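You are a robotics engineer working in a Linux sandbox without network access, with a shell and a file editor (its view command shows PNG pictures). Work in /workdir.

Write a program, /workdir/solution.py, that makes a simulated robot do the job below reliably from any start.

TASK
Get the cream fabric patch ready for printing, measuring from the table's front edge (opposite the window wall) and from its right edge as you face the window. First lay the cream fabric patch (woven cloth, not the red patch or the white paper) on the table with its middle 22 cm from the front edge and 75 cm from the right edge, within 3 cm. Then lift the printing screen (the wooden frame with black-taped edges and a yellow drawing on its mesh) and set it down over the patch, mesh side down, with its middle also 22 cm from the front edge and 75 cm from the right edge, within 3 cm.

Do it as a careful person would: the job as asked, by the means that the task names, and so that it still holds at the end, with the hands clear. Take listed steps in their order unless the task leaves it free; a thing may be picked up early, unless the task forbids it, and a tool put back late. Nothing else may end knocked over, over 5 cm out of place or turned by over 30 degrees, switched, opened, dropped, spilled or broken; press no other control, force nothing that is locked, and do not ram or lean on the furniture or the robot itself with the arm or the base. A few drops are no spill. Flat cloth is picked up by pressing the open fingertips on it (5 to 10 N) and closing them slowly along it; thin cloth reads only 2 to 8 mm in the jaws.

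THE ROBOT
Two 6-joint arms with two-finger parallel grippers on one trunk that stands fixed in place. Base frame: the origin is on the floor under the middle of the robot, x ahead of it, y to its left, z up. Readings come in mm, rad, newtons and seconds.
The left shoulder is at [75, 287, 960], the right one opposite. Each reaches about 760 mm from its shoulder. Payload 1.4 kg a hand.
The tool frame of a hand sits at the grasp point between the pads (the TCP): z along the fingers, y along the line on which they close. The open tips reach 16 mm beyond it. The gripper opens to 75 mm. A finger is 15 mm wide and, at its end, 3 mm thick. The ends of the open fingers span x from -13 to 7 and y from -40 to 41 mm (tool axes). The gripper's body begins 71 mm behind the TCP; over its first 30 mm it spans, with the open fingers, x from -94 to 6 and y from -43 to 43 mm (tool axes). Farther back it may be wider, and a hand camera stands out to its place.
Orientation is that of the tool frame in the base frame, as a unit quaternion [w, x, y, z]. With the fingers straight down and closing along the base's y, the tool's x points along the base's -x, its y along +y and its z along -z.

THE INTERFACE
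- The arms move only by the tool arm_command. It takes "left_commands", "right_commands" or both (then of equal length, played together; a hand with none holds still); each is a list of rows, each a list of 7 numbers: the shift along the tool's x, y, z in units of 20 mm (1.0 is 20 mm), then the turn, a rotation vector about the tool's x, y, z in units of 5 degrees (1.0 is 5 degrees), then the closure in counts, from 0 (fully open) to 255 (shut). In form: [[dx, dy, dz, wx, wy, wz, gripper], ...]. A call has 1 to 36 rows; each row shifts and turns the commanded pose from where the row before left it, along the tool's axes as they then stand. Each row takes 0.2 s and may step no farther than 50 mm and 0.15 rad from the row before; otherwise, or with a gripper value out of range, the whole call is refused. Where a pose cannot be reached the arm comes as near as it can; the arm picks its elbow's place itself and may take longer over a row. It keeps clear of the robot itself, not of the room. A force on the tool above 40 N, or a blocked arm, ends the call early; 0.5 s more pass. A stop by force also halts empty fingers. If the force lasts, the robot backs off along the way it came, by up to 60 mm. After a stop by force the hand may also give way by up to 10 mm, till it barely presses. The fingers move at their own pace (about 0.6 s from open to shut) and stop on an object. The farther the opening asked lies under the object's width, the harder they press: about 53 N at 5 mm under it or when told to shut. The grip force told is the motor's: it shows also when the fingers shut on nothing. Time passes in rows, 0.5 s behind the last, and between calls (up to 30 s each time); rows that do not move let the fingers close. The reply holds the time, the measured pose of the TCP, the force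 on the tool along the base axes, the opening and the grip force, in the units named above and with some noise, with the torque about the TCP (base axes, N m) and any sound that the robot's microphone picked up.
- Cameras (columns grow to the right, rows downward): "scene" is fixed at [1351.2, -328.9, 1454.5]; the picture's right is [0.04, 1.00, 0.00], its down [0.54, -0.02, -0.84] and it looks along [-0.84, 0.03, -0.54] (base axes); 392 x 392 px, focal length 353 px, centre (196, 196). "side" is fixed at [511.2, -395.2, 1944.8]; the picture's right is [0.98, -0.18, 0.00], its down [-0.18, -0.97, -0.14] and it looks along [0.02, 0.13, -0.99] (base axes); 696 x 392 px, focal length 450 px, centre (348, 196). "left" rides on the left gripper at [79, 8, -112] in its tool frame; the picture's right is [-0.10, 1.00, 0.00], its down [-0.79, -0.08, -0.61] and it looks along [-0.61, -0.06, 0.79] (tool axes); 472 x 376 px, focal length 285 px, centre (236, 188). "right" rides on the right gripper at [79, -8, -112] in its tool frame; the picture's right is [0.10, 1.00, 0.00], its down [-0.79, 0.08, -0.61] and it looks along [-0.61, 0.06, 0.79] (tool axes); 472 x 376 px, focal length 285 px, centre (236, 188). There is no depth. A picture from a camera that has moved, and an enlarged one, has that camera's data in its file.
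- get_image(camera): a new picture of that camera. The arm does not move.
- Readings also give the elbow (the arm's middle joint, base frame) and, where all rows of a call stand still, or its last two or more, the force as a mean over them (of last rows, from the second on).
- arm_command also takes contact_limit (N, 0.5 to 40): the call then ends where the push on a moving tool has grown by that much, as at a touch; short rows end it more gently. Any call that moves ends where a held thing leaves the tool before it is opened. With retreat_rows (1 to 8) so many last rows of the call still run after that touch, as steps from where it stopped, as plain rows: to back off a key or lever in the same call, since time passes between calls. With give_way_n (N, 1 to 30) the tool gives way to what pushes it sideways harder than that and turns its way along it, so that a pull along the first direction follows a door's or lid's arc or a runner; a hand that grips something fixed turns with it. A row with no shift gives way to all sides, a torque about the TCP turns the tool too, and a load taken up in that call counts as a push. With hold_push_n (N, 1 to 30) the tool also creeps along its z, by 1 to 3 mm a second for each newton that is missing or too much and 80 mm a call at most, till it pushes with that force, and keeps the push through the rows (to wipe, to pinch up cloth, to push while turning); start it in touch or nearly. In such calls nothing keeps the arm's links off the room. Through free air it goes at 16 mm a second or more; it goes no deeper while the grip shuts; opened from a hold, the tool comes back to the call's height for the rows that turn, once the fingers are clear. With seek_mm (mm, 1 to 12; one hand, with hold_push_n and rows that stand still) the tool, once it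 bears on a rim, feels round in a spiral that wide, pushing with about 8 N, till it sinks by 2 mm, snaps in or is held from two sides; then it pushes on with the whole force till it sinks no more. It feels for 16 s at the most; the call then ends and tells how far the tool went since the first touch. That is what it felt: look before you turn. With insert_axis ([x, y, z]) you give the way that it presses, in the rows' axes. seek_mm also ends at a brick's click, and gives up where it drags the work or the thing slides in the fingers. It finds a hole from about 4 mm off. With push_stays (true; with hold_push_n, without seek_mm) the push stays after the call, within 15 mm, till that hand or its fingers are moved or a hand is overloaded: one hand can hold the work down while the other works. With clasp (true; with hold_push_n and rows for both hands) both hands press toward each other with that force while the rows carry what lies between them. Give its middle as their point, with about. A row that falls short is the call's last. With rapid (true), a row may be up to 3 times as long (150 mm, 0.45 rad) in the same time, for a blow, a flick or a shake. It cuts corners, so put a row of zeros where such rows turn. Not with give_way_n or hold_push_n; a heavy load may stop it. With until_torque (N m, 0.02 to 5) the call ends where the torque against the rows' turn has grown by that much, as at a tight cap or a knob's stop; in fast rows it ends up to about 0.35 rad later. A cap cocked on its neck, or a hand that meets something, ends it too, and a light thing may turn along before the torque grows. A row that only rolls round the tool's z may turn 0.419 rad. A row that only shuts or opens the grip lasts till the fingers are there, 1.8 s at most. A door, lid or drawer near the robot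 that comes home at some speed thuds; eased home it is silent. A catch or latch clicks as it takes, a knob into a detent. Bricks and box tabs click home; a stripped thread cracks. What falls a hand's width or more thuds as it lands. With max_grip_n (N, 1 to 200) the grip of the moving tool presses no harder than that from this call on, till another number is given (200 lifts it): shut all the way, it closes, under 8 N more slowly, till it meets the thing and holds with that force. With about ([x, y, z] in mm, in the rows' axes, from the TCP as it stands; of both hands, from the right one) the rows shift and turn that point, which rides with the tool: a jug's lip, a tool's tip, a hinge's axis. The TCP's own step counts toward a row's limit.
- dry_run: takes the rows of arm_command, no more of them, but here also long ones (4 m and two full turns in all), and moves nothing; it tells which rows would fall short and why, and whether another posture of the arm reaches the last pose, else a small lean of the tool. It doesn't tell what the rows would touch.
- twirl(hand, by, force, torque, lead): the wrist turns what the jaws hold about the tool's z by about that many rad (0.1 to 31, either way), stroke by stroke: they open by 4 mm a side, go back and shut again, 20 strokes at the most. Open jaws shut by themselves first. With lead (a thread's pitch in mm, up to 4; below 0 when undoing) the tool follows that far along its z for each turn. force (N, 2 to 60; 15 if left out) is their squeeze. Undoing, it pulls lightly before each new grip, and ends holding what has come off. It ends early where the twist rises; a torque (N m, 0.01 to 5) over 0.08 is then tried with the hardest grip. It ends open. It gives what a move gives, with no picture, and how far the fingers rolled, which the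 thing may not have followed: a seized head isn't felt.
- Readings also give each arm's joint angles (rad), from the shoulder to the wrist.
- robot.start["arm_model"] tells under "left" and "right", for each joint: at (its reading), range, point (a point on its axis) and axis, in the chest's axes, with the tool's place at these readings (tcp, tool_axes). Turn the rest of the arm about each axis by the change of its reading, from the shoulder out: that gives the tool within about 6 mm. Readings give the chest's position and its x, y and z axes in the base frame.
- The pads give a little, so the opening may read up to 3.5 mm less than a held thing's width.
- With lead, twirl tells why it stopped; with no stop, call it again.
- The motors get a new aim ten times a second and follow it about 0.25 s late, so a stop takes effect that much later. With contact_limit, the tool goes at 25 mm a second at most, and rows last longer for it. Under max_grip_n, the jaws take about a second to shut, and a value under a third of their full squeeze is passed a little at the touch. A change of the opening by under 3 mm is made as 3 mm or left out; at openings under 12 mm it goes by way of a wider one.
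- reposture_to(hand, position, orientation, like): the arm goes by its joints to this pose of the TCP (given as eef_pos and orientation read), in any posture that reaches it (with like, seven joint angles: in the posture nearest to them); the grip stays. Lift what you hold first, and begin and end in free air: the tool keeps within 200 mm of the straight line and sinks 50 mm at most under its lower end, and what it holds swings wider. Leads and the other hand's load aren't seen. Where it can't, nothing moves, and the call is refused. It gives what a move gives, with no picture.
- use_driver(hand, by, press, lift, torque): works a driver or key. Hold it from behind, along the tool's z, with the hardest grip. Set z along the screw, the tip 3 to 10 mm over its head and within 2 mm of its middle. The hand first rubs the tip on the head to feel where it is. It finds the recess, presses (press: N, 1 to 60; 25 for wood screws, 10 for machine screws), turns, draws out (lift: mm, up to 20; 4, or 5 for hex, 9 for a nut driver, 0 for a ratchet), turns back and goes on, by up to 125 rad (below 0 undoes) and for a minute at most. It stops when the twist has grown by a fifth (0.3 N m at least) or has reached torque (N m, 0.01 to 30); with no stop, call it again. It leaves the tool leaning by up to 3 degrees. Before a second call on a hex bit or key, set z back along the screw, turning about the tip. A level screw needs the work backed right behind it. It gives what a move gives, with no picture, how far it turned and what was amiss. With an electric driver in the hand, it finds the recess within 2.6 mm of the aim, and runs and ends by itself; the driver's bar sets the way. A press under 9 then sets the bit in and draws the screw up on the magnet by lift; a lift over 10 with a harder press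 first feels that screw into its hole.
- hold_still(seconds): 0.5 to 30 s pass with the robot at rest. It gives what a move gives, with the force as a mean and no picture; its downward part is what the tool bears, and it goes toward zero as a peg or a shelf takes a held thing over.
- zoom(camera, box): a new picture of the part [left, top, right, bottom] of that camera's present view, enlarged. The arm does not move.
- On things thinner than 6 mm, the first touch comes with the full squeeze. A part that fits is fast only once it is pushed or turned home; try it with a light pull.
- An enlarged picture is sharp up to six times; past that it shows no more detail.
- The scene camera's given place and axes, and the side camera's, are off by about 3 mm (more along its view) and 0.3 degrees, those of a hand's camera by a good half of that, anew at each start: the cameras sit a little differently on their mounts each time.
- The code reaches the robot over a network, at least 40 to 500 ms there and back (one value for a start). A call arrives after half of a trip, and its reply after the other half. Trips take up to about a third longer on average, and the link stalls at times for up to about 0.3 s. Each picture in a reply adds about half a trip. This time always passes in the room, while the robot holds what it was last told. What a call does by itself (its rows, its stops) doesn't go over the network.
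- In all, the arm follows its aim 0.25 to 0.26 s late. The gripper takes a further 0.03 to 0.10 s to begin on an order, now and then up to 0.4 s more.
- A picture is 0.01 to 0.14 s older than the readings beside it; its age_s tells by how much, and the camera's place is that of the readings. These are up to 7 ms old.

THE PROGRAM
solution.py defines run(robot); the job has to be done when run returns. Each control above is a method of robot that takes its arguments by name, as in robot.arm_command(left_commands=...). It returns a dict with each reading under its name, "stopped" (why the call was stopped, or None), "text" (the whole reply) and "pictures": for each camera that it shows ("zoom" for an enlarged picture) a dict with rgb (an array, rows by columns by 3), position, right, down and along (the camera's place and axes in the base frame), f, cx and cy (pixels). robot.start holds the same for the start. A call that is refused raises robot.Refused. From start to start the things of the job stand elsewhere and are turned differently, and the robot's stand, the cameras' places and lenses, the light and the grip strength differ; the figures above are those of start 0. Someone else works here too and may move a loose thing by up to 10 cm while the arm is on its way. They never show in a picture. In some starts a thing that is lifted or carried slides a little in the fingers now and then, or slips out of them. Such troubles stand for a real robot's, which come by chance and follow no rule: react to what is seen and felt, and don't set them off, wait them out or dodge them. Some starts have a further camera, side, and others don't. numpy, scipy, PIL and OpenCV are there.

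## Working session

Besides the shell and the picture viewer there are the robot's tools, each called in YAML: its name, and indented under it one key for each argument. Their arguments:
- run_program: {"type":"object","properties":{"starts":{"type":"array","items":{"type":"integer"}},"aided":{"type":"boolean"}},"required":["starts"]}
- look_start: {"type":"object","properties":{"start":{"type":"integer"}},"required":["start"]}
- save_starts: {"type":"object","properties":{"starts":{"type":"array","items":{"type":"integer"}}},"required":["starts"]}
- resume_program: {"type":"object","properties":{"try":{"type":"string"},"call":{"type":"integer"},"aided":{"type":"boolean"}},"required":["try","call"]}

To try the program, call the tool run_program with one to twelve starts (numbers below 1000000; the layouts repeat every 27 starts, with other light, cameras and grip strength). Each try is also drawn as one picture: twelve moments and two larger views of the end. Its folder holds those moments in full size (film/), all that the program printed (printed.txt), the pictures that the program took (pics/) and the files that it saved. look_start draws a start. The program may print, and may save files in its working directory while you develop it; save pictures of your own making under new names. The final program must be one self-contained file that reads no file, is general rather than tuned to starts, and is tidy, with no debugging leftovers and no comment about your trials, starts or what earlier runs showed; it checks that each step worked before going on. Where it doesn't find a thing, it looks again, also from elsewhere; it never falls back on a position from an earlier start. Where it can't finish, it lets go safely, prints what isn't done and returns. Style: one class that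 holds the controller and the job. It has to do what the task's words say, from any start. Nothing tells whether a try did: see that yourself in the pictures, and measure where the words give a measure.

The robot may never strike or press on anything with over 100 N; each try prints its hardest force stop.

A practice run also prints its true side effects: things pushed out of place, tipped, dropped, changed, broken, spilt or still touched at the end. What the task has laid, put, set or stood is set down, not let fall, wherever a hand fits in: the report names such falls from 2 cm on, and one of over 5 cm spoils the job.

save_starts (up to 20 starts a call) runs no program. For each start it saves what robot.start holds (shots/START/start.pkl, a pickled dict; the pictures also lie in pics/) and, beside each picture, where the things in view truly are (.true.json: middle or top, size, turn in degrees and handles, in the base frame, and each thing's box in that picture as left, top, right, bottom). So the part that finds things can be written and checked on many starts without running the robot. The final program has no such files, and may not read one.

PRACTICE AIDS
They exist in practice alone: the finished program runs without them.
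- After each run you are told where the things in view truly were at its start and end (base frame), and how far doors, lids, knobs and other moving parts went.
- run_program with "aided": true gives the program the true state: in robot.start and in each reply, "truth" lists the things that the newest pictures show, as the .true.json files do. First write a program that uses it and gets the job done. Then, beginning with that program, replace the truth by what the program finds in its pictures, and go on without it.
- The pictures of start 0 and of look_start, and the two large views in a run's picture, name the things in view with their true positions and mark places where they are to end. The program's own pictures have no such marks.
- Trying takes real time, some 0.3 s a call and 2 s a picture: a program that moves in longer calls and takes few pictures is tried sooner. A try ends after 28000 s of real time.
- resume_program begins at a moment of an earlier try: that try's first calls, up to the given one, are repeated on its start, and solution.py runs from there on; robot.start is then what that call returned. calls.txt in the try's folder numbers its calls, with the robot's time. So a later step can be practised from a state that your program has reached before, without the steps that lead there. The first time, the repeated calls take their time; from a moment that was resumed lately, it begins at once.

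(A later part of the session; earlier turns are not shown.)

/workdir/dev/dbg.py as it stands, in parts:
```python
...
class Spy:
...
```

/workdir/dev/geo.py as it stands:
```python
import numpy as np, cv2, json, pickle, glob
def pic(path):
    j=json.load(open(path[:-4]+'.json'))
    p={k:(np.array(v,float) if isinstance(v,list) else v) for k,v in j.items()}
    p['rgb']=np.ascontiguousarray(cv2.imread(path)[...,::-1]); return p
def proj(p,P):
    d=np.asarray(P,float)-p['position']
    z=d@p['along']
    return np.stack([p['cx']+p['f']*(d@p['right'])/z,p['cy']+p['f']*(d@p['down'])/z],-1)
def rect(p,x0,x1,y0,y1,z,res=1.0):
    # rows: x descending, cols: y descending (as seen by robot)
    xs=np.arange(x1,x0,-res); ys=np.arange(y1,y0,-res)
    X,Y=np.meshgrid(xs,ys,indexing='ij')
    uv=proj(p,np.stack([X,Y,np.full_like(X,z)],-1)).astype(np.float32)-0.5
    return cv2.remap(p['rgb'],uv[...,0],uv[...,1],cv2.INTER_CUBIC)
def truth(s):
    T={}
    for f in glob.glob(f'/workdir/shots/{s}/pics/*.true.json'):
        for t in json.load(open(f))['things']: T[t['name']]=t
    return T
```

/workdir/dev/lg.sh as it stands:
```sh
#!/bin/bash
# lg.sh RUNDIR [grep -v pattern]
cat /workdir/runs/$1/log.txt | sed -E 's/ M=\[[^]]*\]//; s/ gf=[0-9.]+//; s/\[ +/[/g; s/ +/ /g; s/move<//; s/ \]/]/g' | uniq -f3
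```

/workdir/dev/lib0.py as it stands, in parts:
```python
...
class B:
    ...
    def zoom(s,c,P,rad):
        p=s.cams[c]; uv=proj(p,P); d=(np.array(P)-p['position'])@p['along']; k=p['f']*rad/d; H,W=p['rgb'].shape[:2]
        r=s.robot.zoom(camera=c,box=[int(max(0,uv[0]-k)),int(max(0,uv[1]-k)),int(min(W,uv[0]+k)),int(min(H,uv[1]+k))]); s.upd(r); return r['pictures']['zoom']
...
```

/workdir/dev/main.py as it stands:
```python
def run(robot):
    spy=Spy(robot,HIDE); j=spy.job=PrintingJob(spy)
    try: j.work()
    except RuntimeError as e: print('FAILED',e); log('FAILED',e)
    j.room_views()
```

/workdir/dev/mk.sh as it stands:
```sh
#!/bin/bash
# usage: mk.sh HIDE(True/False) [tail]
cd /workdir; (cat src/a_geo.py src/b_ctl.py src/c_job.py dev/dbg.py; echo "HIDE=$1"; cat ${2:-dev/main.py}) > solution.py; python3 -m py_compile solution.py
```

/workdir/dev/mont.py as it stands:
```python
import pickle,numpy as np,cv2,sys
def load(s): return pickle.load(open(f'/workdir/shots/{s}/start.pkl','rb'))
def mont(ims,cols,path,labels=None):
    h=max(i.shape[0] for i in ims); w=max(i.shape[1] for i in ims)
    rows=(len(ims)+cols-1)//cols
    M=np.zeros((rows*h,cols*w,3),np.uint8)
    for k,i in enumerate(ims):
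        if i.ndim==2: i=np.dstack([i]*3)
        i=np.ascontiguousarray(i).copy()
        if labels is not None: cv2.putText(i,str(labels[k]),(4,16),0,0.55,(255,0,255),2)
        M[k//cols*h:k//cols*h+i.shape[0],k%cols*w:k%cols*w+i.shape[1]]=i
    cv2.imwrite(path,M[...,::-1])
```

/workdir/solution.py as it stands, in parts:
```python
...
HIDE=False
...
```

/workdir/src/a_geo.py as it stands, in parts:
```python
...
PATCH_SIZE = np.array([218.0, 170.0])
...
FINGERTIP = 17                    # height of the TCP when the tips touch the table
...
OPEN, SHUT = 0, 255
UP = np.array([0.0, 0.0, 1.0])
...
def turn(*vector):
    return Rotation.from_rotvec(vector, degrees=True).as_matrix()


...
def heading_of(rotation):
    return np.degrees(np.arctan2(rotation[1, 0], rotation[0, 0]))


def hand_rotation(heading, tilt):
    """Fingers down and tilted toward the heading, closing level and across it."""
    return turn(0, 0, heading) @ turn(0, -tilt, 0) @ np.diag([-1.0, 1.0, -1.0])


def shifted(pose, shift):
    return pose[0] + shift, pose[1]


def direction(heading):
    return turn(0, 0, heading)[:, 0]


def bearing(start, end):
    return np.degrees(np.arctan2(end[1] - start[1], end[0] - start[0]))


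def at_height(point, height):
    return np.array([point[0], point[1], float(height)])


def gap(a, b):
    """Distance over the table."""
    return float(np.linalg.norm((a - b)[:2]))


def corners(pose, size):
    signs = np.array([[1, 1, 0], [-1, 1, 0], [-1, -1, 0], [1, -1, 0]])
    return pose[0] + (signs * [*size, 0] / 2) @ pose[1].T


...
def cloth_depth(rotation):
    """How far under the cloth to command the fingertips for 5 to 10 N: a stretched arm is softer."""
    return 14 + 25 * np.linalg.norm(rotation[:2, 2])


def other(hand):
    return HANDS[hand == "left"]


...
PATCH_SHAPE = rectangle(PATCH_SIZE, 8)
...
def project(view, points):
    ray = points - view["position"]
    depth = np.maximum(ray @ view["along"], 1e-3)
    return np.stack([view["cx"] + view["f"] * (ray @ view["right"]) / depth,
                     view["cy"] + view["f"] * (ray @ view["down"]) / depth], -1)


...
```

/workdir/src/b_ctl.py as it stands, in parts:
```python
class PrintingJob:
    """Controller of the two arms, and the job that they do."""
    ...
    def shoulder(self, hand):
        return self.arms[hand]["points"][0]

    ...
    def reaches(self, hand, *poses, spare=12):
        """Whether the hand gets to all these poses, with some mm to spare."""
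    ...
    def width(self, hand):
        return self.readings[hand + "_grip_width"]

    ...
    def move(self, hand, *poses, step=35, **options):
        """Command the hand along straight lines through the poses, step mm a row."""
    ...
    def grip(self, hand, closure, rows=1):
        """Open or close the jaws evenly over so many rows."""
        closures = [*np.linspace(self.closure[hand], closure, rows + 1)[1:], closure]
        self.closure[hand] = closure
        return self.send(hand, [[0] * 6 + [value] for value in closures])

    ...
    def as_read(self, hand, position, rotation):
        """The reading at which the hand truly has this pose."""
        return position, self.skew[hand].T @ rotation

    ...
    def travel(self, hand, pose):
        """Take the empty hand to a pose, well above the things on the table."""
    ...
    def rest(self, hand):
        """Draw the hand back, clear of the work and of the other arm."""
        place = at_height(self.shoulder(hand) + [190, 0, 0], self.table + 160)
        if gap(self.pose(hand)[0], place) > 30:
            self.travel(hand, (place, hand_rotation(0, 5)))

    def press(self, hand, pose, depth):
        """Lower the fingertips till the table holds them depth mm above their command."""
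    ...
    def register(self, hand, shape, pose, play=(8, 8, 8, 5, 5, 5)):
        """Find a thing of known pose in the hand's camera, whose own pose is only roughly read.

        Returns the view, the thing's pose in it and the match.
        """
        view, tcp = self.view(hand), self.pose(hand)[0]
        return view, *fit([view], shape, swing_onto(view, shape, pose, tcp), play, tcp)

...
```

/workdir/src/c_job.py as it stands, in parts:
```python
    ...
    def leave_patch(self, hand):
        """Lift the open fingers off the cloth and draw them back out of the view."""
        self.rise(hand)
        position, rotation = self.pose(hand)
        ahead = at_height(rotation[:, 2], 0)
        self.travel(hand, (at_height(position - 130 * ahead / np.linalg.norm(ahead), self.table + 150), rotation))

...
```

View /workdir/dev/v/a6.png

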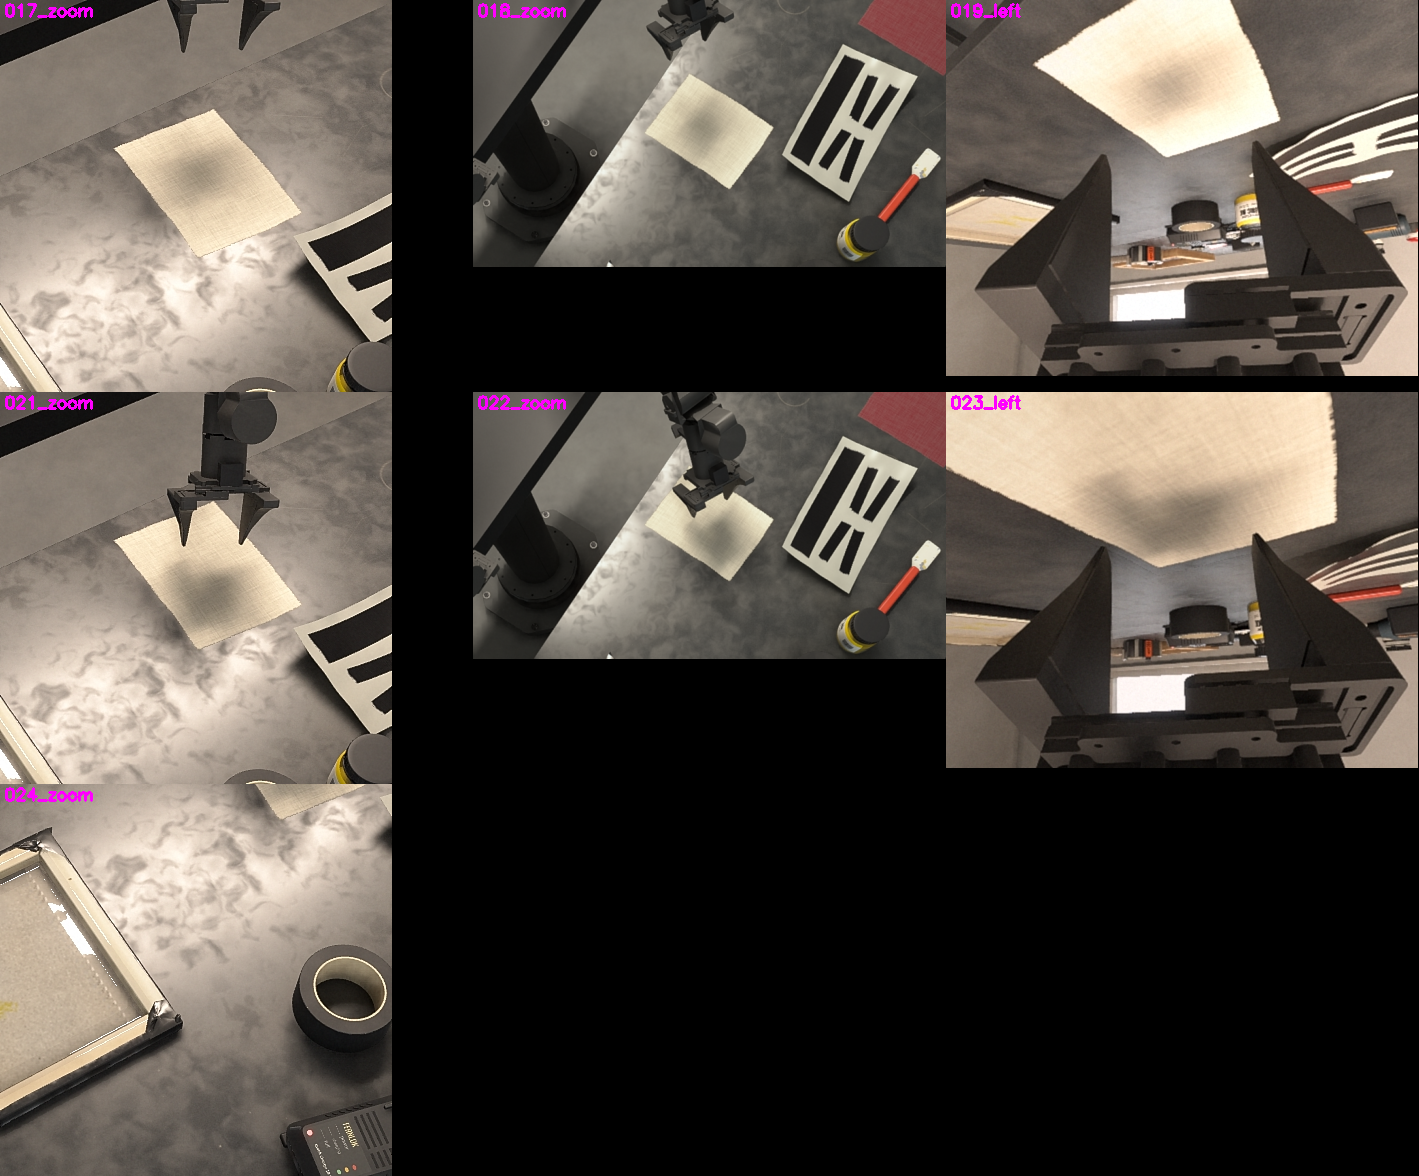

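View /workdir/dev/v/a7.png

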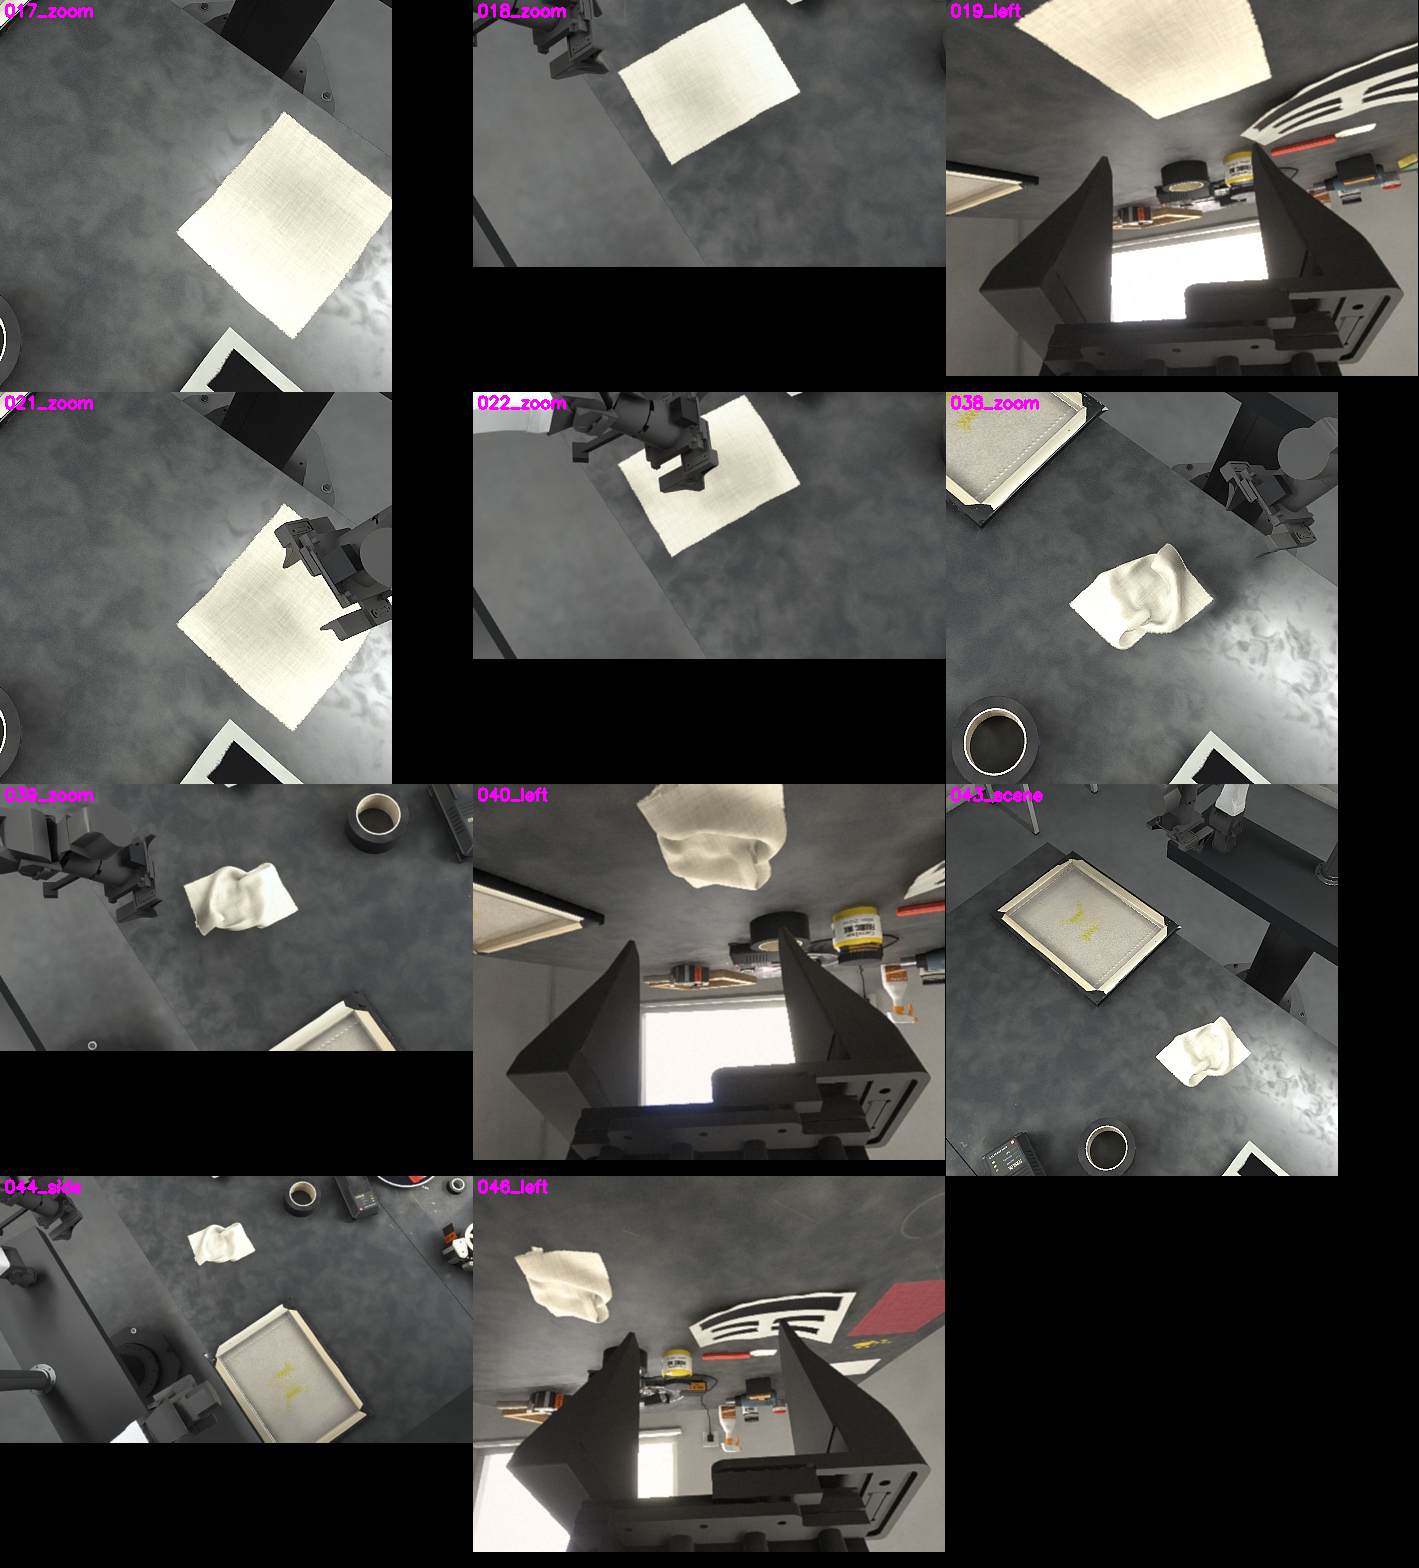

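```bash
cd /workdir; cat runs/012_start7/calls.txt | cut -c1-130 | sed -n 15,42p; cat dev/t14.py | head -40; cat runs/012_start6/pics/021_zoom.json; head -c 900 dev/e5.py; head -c 1500 dev/e6.py
```

```text
15 15.6 s zoom
16 16.1 s zoom
17 17.1 s get_image
18 19.1 s arm_command
19 19.4 s zoom
20 19.8 s zoom
21 24.0 s arm_command
22 44.0 s arm_command
23 46.9 s arm_command
24 50.9 s arm_command
25 54.2 s arm_command
26 55.4 s arm_command
27 56.5 s arm_command
28 60.1 s arm_command
29 62.8 s arm_command
30 64.5 s arm_command
31 64.8 s zoom
32 65.2 s zoom
33 66.3 s get_image
34 72.0 s arm_command
35 72.3 s get_image
36 72.7 s get_image
37 75.3 s arm_command
38 75.6 s get_image
39 80.5 s arm_command
40 82.5 s arm_command
41 82.8 s get_image
42 87.1 s arm_command
import sys,os,time; sys.path.insert(0,'dev')
from mont import *; from geo import truth
exec(open('src/a_geo.py').read()+open('src/b_ctl.py').read())
np.set_printoptions(precision=2,suppress=True,linewidth=220)
S=sorted(int(x) for x in os.listdir('shots'))[int(sys.argv[1])::int(sys.argv[2])]
class Fake:
    def __init__(s,d): s.start=d
for cams in(['scene'],['scene','side']):
  E=[]
  for s in S:
    d=load(s); T=truth(s); d['pictures']={k:v for k,v in d['pictures'].items() if k in cams}; j=PrintingJob(Fake(d))
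    try:
        j.find_screen(); j.find_patch()
    except Exception as e: print(s,cams,'miss',j.screen is not None); continue
    e=[gap(j.screen[0],np.array(T['printing screen']['centre'])),gap(j.patch[0],np.array(T['fabric patch']['centre'])),area(j.patch_outline)/218/170]; E.append(e)
    if max(e)>20: print(s,cams,e,j.patch[0])
  print(cams,np.mean(E,0),np.min(E,0),np.max(E,0))
{"position": [1258.4, -628.7, 2020.5], "right": [0.5015, 0.8652, 0.0], "down": [0.7228, -0.4189, -0.5496], "along": [-0.4755, 0.2756, -0.8354], "f": 1088.1, "cx": -4.0, "cy": 314.2, "age_s": 0.044}def run(robot):
    spy=Spy(robot); j=spy.job=PrintingJob(spy)
    T=spy.truth; t=T['work table']['centre']; goal=np.array([t[0]-665+220,t[1]-766+750,851.])
    key=int(T['printing screen']['centre'][0])
    #        offset, opening, lift
    off,opening,lift={618:((-10,-10),75,30),493:((-10,-10),40,30),622:((-60,-40),75,30),558:((-60,-40),40,30),584:((-65,0),50,30),612:((-65,0),25,30)}[key]
    h='left'; c=np.array(T['fabric patch']['centre'],float)
    V=j.close_views(corners((c,np.eye(3)),PATCH_SIZE+60))
    pose,m=fit(V,PATCH_SHAPE,(c,np.eye(3)),ON_TABLE); shape=traced_shape(V,PATCH_SHAPE,pose); print('fit',pose[0],m)
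    g=pose[0]+[*off,0]; d=goal-pose[0]; d[2]=0
    head=-25
    for tilt in (15,20,25,30,35,40):
        R=hand_rotation(head,tilt)
        if j.reaches(h,(at_height(g,910),R),(at_height(g+d,910),R)): break
    print('tilt',tilt)
    j.move(h,(at_height(c-turn(0,0,head)import pickle
def run(robot):
    spy=Spy(robot); j=spy.job=PrintingJob(spy); T=spy.truth
    D={'start':[j.view(c,p) for c,p in j.lenses.items()],'T0':dict(T)}
    s=np.array(T['printing screen']['centre']); c=np.array(T['fabric patch']['centre'])
    j.move('left',(np.array([220,c[1]+40,1010.]),hand_rotation(-10,0)),step=45)
    j.move('right',(np.array([220,s[1]-90,1010.]),hand_rotation(-5,0)),step=45)
    D['room']=j.room_views(); D['hands']={h:(j.view(h),j.pose(h)) for h in HANDS}; D['T1']=dict(T)
    g=s+[-139,0,0]
    for tilt in(10,5,0):
        R=hand_rotation(90,tilt)
        if j.reaches('right',(at_height(g+[-40,-60,0],980),R)): break
    j.move('right',(np.array([330,s[1]-60,1000.]),hand_rotation(45,5)),(at_height(g+[-40,-60,0],980),R),step=45)
    D['hover']=(j.view('right'),j.pose('right')); D['close']=j.close_views(corners((s,np.eye(3)),SCREEN_SIZE+60)); D['T2']=dict(T)
    for k in('start','room','close'):
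        for v in D[k]: v['pale']=v['pale'].astype(np.float16)
    pickle.dump(D,open('data.pkl','wb'))
```

```bash
cd /workdir; cat > /tmp/k.py <<'E'
import sys; sys.path.insert(0,'dev')
from geo import truth
for s in range(27):
    T=truth(s); t=T['work table']['centre']; print(s,(t[0]-445,t[1]-16),T['printing screen']['centre'][:2],T['printing screen']['yaw'],end=' | ')
print(); print(truth(7)['fabric patch'])
E
python3 /tmp/k.py; sed -n 14,60p dev/e5.py
```

```text
0 (570.0, -12.0) [618.0, -456.0] -90.0 | 1 (570.0, -12.0) [493.0, -386.0] -90.0 | 2 (520.0, 38.0) [622.0, -327.0] -90.0 | 3 (520.0, 38.0) [558.0, -384.0] -90.0 | 4 (570.0, 38.0) [584.0, -418.0] -90.0 | 5 (570.0, -12.0) [612.0, -491.0] -90.0 | 6 (620.0, -62.0) [682.0, -440.0] -90.0 | 7 (620.0, 38.0) [540.0, -408.0] -90.0 | 8 (520.0, -62.0) [556.0, -426.0] -90.0 | 9 (520.0, -12.0) [635.0, -431.0] -90.0 | 10 (520.0, 38.0) [575.0, -351.0] -90.0 | 11 (570.0, -12.0) [482.0, -329.0] -90.0 | 12 (570.0, -62.0) [626.0, -524.0] -90.0 | 13 (570.0, -62.0) [632.0, -445.0] -90.0 | 14 (520.0, 38.0) [485.0, -425.0] -90.0 | 15 (520.0, -12.0) [639.0, -326.0] -90.0 | 16 (570.0, 38.0) [546.0, -308.0] -90.0 | 17 (570.0, -62.0) [544.0, -481.0] -90.0 | 18 (570.0, -12.0) [565.0, -395.0] -90.0 | 19 (570.0, 38.0) [573.0, -422.0] -90.0 | 20 (570.0, -62.0) [529.0, -505.0] -90.0 | 21 (620.0, -12.0) [590.0, -468.0] -90.0 | 22 (570.0, -12.0) [709.0, -379.0] -90.0 | 23 (570.0, -12.0) [630.0, -456.0] -90.0 | 24 (520.0, -62.0) [537.0, -367.0] -90.0 | 25 (570.0, -62.0) [600.0, -393.0] -90.0 | 26 (570.0, -62.0) [654.0, -495.0] -90.0 | 
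{'name': 'fabric patch', 'centre': [551.0, 221.0, 851.0], 'corners': [[664.0, 299.0, 851.0], [446.0, 309.0, 851.0], [437.0, 140.0, 851.0], [655.0, 129.0, 851.0]], 'top_z': 851.0, 'own_corners': [[437.0, 140.0, 851.0], [655.0, 129.0, 851.0], [664.0, 299.0, 851.0], [446.0, 309.0, 851.0]], 'lies_open': 1.0, 'box': [257, 174, 398, 272]}
        if j.reaches(h,(at_height(g,910),R),(at_height(g+d,910),R)): break
    print('tilt',tilt)
    j.move(h,(at_height(c-turn(0,0,head)[:,0]*120,1000),R))
    seen=j.calibrate(h,shape,pose); print('skew',turn_vector(j.skew[h]),seen[0]-pose[0])
    g=seen[0]+[*off,0]
    j.closure[h]=255*(1-opening/75)
    j.move(h,j.as_read(h,(at_height(g,900),R)))
    seen=j.calibrate(h,shape,pose); print('skew',turn_vector(j.skew[h]),seen and seen[0]-pose[0])
    R=j.skew[h].T@R
    j.move(h,(at_height(g,845),R),step=5)
    j.grip(h,SHUT,int(opening/6))
    j.view(h)
    j.move(h,(at_height(g,875+lift),R),step=6)
    j.close_views(corners((c,np.eye(3)),PATCH_SIZE+60))
    j.move(h,(at_height(g+d,875+lift),R),step=12)
    j.close_views(corners((goal,np.eye(3)),PATCH_SIZE+60))
    j.move(h,(at_height(g+d,845),R),step=5)
    j.view(h)
    j.grip(h,OPEN,12)
    j.view(h)
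    j.move(h,(at_height(g+d,920),R),step=10)
    j.move(h,(at_height(g+d+[-120,120,0],980),R))
    j.close_views(corners((goal,np.eye(3)),PATCH_SIZE+60)); print('goal',goal)
```

```bash
cd /workdir; cat > dev/e7.py <<'E'

def run(robot):
    spy=Spy(robot,HIDE); j=spy.job=PrintingJob(spy); T=spy.truth
    t=T['work table']['centre']; goal=np.array([t[0]-445,t[1]-16,851.]); j.goal=goal,np.eye(3)
    s=T['printing screen']['centre']; j.screen=np.array([s[0],s[1],868.]),np.eye(3); key=int(s[0])
    def look(tag=''):
        P=j.patch[0] if j.patch else np.array(T['fabric patch']['centre'])
        lens=j.lenses['side']; px=project(lens,corners((P,np.eye(3)),(330,330)))
        box=[int(v) for v in (*np.clip(px.min(0),0,(696,392)),*np.clip(px.max(0),0,(696,392)))]
        spy.zoom(camera='side',box=box)
        x=T['fabric patch']; c=np.array(x['own_corners']); d=c[1]-c[0]+c[2]-c[3]
        j.patch=at_height(x['centre'],851),turn(0,0,np.degrees(np.arctan2(d[1],d[0]))); j.patch_outline=corners(j.patch,PATCH_SIZE)
        if tag: print(tag,np.array(x['centre'][:2])-goal[:2],'open',x['lies_open'],'top',x['top_z'],'yaw',round(heading_of(j.patch[1])))
    def down(h,off,shift,opening=75):
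        c=j.patch[0]
        for share in np.arange(1,0.1,-0.1):
            ends=[c+off,c+off+share*shift]; head=bearing(j.shoulder(h),max(ends,key=lambda e:gap(e,j.shoulder(h))))
            ok=[tl for tl in (15,20,25,30,35) if j.reaches(h,*((at_height(e,880),j.skew[h].T@hand_rotation(head,tl)) for e in ends))]
            if ok: break
        R=hand_rotation(head,ok[0]); print(h,'tilt',ok[0],'share',round(share,1))
        j.rest(other(h)); j.travel(h,(at_height(c-120*direction(head),1000),R))
        _,seen,m=j.register(h,PATCH_SHAPE,j.patch); tcp=j.pose(h)[0]; mid=c
        if m>0.55: j.skew[h]=j.patch[1]@seen[1].T; mid=tcp+j.skew[h]@(seen[0]-tcp)
        pose=j.as_read(h,mid+off+FINGERTIP*UP,R); j.closure[h]=255*(1-opening/75)
        j.move(h,shifted(pose,35*UP))
        return (at_height(pose[0],j.press(h,pose,cloth_depth(R))),pose[1]),share*shift,R
    def slide(h,off,shift,step=6):
        pose,shift,R=down(h,off,shift)
        j.move(h,shifted(j.command[h],shift),step=step)
        j.leave_patch(h); j.patch=shifted(j.patch,shift); look('slid')
    def carry(h,off,shift,lift=33,opening=75,step=12):
        pose,shift,R=down(h,off,shift,opening)
        j.grip(h,SHUT,rows=opening//6); up=shifted(pose,lift*UP)
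        j.move(h,up,step=6); look(f'up w{j.width(h)}')
        j.move(h,shifted(up,shift),step=step); j.patch=shifted(j.patch,shift); look('carried')
        j.press(h,shifted(pose,shift),cloth_depth(R)); look('down'); j.grip(h,OPEN,rows=12)
        j.leave_patch(h); look('laid')
    def back(h,d): return -d*direction(bearing(j.shoulder(h),j.patch[0]))
    def togoal(): return at_height(goal-j.patch[0],0)
    look('start')
    exec(PLAN[key])
E
cat > /tmp/p.py <<'E'
PLAN={540:"slide('left',back('left',40),togoal())\nslide('left',back('left',40),np.array([-69,183,0.]))\ncarry('left',back('left',15),togoal())",
682:"slide('left',back('left',0),togoal())\nslide('right',back('right',60),togoal())\nslide('left',back('left',60),np.array([-69,183,0.]))\ncarry('left',back('left',0),togoal(),lift=15)",
590:"carry('left',back('left',0),togoal(),lift=15)\nslide('left',back('left',70),togoal())"}
E
cat dev/e7.py /tmp/p.py > /tmp/tail.py; dev/mk.sh False /tmp/tail.py
```

```text
(no output)
```

run_program:
  starts: [7,6,21]
  aided: true

```text
start 7: the program ran to its end; ended at 83 s after 36 calls; force stops 0; side effects: none; picture: runs/013_start7/film.png
truly, at the start (base frame, mm): fabric patch middle [551.0, 221.0, 851.0], its own corners [[437.0, 140.0, 851.0], [655.0, 129.0, 851.0], [664.0, 299.0, 851.0], [446.0, 309.0, 851.0]], 100% lying open; work table middle [1065.0, 54.0, 425.0], turned -90.0 degrees; printing screen middle [540.0, -408.0, 859.0], turned -90.0 degrees
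truly, at the end (base frame, mm): fabric patch middle [606.0, 81.0, 858.0], its own corners [[572.0, 85.0, 851.0], [667.0, 26.0, 851.0], [698.0, 93.0, 851.0], [555.0, 181.0, 851.0]], 56% lying open; work table middle [1065.0, 54.0, 425.0], turned -90.0 degrees; printing screen middle [540.0, -408.0, 859.0], turned -90.0 degrees; long tape strip middle [739.0, 385.0, 857.0], its own corners [[709.0, 523.0, 860.0], [722.0, 249.0, 883.0], [769.0, 249.0, 874.0], [757.0, 524.0, 864.0]], 100% lying open; short tape strip middle [796.0, 320.0, 855.0], its own corners [[787.0, 375.0, 851.0], [782.0, 267.0, 866.0], [806.0, 266.0, 863.0], [811.0, 374.0, 852.0]], 100% lying open; release paper middle [785.0, 385.0, 859.0], its own corners [[695.0, 536.0, 863.0], [710.0, 234.0, 893.0], [876.0, 234.0, 862.0], [863.0, 536.0, 887.0]], 100% lying open; short tape strip middle [838.0, 320.0, 852.0], its own corners [[818.0, 372.0, 852.0], [836.0, 265.0, 860.0], [859.0, 268.0, 857.0], [841.0, 376.0, 852.0]], 100% lying open
start [-69. 183.] open 1.0 top 851.0 yaw -3
left tilt 30 share 1.0
slid [2. 4.] open 1.0 top 851.0 yaw 4
left tilt 35 share 1.0
slid [-64. 186.] open 1.0 top 851.0 yaw -5
left tilt 35 share 0.8
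up w2.0 [-69. 179.] open 0.64 top 899.0 yaw -16
carried [-4. 29.] open 0.31 top 949.0 yaw -28
down [-22.  37.] open 0.42 top 876.0 yaw -34
laid [-14.  43.] open 0.56 top 879.0 yaw -32

start 6: the program ran to its end; ended at 85 s after 47 calls; force stops 0; side effects: none; picture: runs/013_start6/film.png
truly, at the start (base frame, mm): fabric patch middle [551.0, 121.0, 851.0], its own corners [[437.0, 40.0, 851.0], [655.0, 29.0, 851.0], [664.0, 199.0, 851.0], [446.0, 209.0, 851.0]], 100% lying open; work table middle [1065.0, -46.0, 425.0], turned -90.0 degrees; printing screen middle [682.0, -440.0, 859.0], turned -90.0 degrees
truly, at the end (base frame, mm): fabric patch middle [594.0, 9.0, 851.0], its own corners [[532.0, -115.0, 851.0], [726.0, -23.0, 851.0], [655.0, 130.0, 851.0], [463.0, 40.0, 851.0]], 100% lying open; work table middle [1065.0, -46.0, 425.0], turned -90.0 degrees; printing screen middle [682.0, -440.0, 859.0], turned -90.0 degrees; long tape strip middle [739.0, 285.0, 857.0], its own corners [[709.0, 423.0, 860.0], [722.0, 149.0, 883.0], [769.0, 149.0, 874.0], [757.0, 424.0, 864.0]], 100% lying open; short tape strip middle [796.0, 220.0, 855.0], its own corners [[787.0, 275.0, 851.0], [782.0, 167.0, 866.0], [806.0, 166.0, 863.0], [811.0, 274.0, 852.0]], 100% lying open; release paper middle [785.0, 285.0, 859.0], its own corners [[695.0, 436.0, 863.0], [709.0, 134.0, 893.0], [876.0, 134.0, 862.0], [863.0, 436.0, 887.0]], 100% lying open; short tape strip middle [838.0, 220.0, 852.0], its own corners [[818.0, 272.0, 852.0], [836.0, 165.0, 860.0], [859.0, 168.0, 857.0], [841.0, 276.0, 852.0]], 100% lying open; short tape strip middle [792.0, 355.0, 854.0], its own corners [[773.0, 407.0, 861.0], [787.0, 299.0, 852.0], [811.0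, 302.0, 851.0], [797.0, 409.0, 865.0]], 100% lying open
start [-69. 183.] open 1.0 top 851.0 yaw -3
left tilt 35 share 0.6
slid [-36.  81.] open 1.0 top 851.0 yaw 20
right tilt 25 share 1.0
slid [6. 7.] open 1.0 top 851.0 yaw 19
left tilt 35 share 1.0
slid [-57. 177.] open 1.0 top 851.0 yaw 20
left tilt 35 share 0.6
up w2.0 [-54. 174.] open 0.69 top 891.0 yaw 28
carried [-22.  79.] open 0.66 top 893.0 yaw 38
down [-18.  76.] open 0.69 top 878.0 yaw 41
laid [-26.  71.] open 1.0 top 859.0 yaw 25

start 21: the program ran to its end; ended at 48 s after 26 calls; force stops 0; side effects: none; picture: runs/013_start21/film.png
truly, at the start (base frame, mm): fabric patch middle [551.0, 171.0, 851.0], its own corners [[437.0, 90.0, 851.0], [655.0, 79.0, 851.0], [664.0, 249.0, 851.0], [446.0, 259.0, 851.0]], 100% lying open; work table middle [1065.0, 4.0, 425.0], turned -90.0 degrees; printing screen middle [590.0, -468.0, 859.0], turned -90.0 degrees
truly, at the end (base frame, mm): fabric patch middle [621.0, 16.0, 851.0], its own corners [[543.0, -98.0, 851.0], [747.0, -35.0, 851.0], [698.0, 128.0, 851.0], [496.0, 63.0, 851.0]], 100% lying open; work table middle [1065.0, 4.0, 425.0], turned -90.0 degrees; printing screen middle [590.0, -468.0, 859.0], turned -90.0 degrees; long tape strip middle [739.0, 335.0, 857.0], its own corners [[709.0, 473.0, 860.0], [722.0, 199.0, 883.0], [769.0, 199.0, 874.0], [757.0, 474.0, 864.0]], 100% lying open; short tape strip middle [796.0, 270.0, 855.0], its own corners [[787.0, 325.0, 851.0], [782.0, 217.0, 866.0], [806.0, 216.0, 863.0], [811.0, 324.0, 852.0]], 100% lying open
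start [-69. 183.] open 1.0 top 851.0 yaw -3
left tilt 35 share 0.7
up w2.3 [-63. 185.] open 0.68 top 880.0 yaw 2
carried [-13.  66.] open 0.64 top 885.0 yaw -2
down [-6. 64.] open 0.67 top 882.0 yaw -8
laid [-13.  55.] open 1.0 top 862.0 yaw -2
left tilt 30 share 1.0
slid [ 1. 28.] open 1.0 top 860.0 yaw 17
```

```bash
cd /workdir; ls runs/013_start7/pics | grep png | tr '\n' ' '; dev/lg.sh 013_start7 | tail -16 | cut -c1-170; python3 - <<'E'
import sys,glob; sys.path.insert(0,'dev')
from mont import *
fs=[]
for r,n in (('013_start7',4),('013_start6',4)):
    fs+=sorted(glob.glob(f'runs/{r}/pics/*zoom.png'))[-n:]
fs+=sorted(glob.glob('runs/013_start21/pics/*zoom.png'))[1:5]
ims=[cv2.imread(f)[...,::-1] for f in fs]
ims=[cv2.resize(i[:,150:550],None,fx=.8,fy=.8,interpolation=cv2.INTER_AREA) for i in ims]
mont(ims,4,'dev/v/a.png',[f.split('/')[1][4:]+f.split('/')[-1][:3] for f in fs])
E
```

```text
000_left.png 000_right.png 000_scene.png 000_side.png 001_zoom.png 004_left.png 014_zoom.png 016_left.png 025_zoom.png 028_left.png 035_zoom.png 038_zoom.png 040_zoom.png 047_zoom.png  #22 get_image left patch [556.0, 224.0, 851.0] open 1.0 top 851.0 yaw -5 screen [540.0, -408.0, 859.0] yaw 0.0 tilt 0 z [850.0, 868.0]
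register: left m 1.00 skew [0.4 -7.5 -0.2] d [8.4 -0.9 -11.7]
 #23[47.9] down l p=[552.8 223.6 902.5] dp=[3.2 -1.8 11.2] dR=[-0.6 -0.6 -0.1] F=[-6.9 0.9 -2.6] w=75.1 ['stops so far: 2']
 #24[51.3] press l p=[559.5 224. 854.4] dp=[19.4 -6.5 26.4] dR=[-1.1 -4.1 0.] F=[2. -1. 3.3] w=75.1 ['stops so far: 2']
 #25[56.7] grip<carry l p=[560.8 223.2 854.3] dp=[20.7 -7.3 26.3] dR=[-1.5 -4.5 -0.2] F=[-1.4 0.2 3.1] w=2.0 ['stops so far: 2']
 #26[59.6] carry l p=[556. 222. 887.8] dp=[6.4 -3.4 0.4] dR=[-1.1 -0.4 -0.3] F=[-0.5 0.4 -2.] w=2.0 ['stops so far: 2']
 #27 zoom side patch [551.0, 217.0, 867.0] open 0.64 top 899.0 yaw -16 screen [540.0, -408.0, 859.0] yaw 0.0 tilt 0 z [850.0, 868.0]
 #28[63.8] carry l p=[601.9 83.5 894.8] dp=[1.1 6.9 7.4] dR=[-0.3 -0.1 -0.2] F=[2.2 0.6 0.] w=2.0 ["left hand out of reach, approached as far as the arm can: row 14 (row 
 #29 zoom side patch [616.0, 67.0, 900.0] open 0.31 top 949.0 yaw -28 screen [540.0, -408.0, 859.0] yaw 0.0 tilt 0 z [850.0, 868.0]
 #30[67.7] press l p=[603.9 76.5 855.7] dp=[12.6 -5.2 29.6] dR=[-1.8 -4.5 -0.1] F=[-13.1 5.6 2.3] w=2.0 ['stops so far: 2']
 #31 zoom side patch [598.0, 75.0, 858.0] open 0.42 top 876.0 yaw -34 screen [540.0, -408.0, 859.0] yaw 0.0 tilt 0 z [850.0, 868.0]
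 #32[76.8] grip<carry l p=[611.6 71. 856.2] dp=[20.3 -10.7 30.1] dR=[-2. -5.7 -0.1] F=[-4.1 1.5 2.5] w=74.8 ['stops so far: 2']
 #33[79.3] rise l p=[611.4 71.1 919.1] dp=[-0.2 0.1 -5.9] dR=[0.5 0.8 0.1] F=[0.4 0.2 -0.6] w=75.1 ['stops so far: 2']
 #34[80.8] rise l p=[604.7 73.7 896.] dp=[-6.7 2.6 -29.] dR=[1.4 3.3 0.] F=[5.6 -1.6 -0.3] w=75.1 stopped in row 1 (left hand): the arm was blocked; the commanded pose is
 #35[82.6] travel l p=[500. 128. 1012.9] dp=[4.6 -1.7 12.9] dR=[-1.3 -3. 0.1] F=[-2. 0.7 0.] w=75.1 ['stops so far: 3']
 #36 zoom side patch [606.0, 81.0, 858.0] open 0.56 top 879.0 yaw -32 screen [540.0, -408.0, 859.0] yaw 0.0 tilt 0 z [850.0, 868.0]
```

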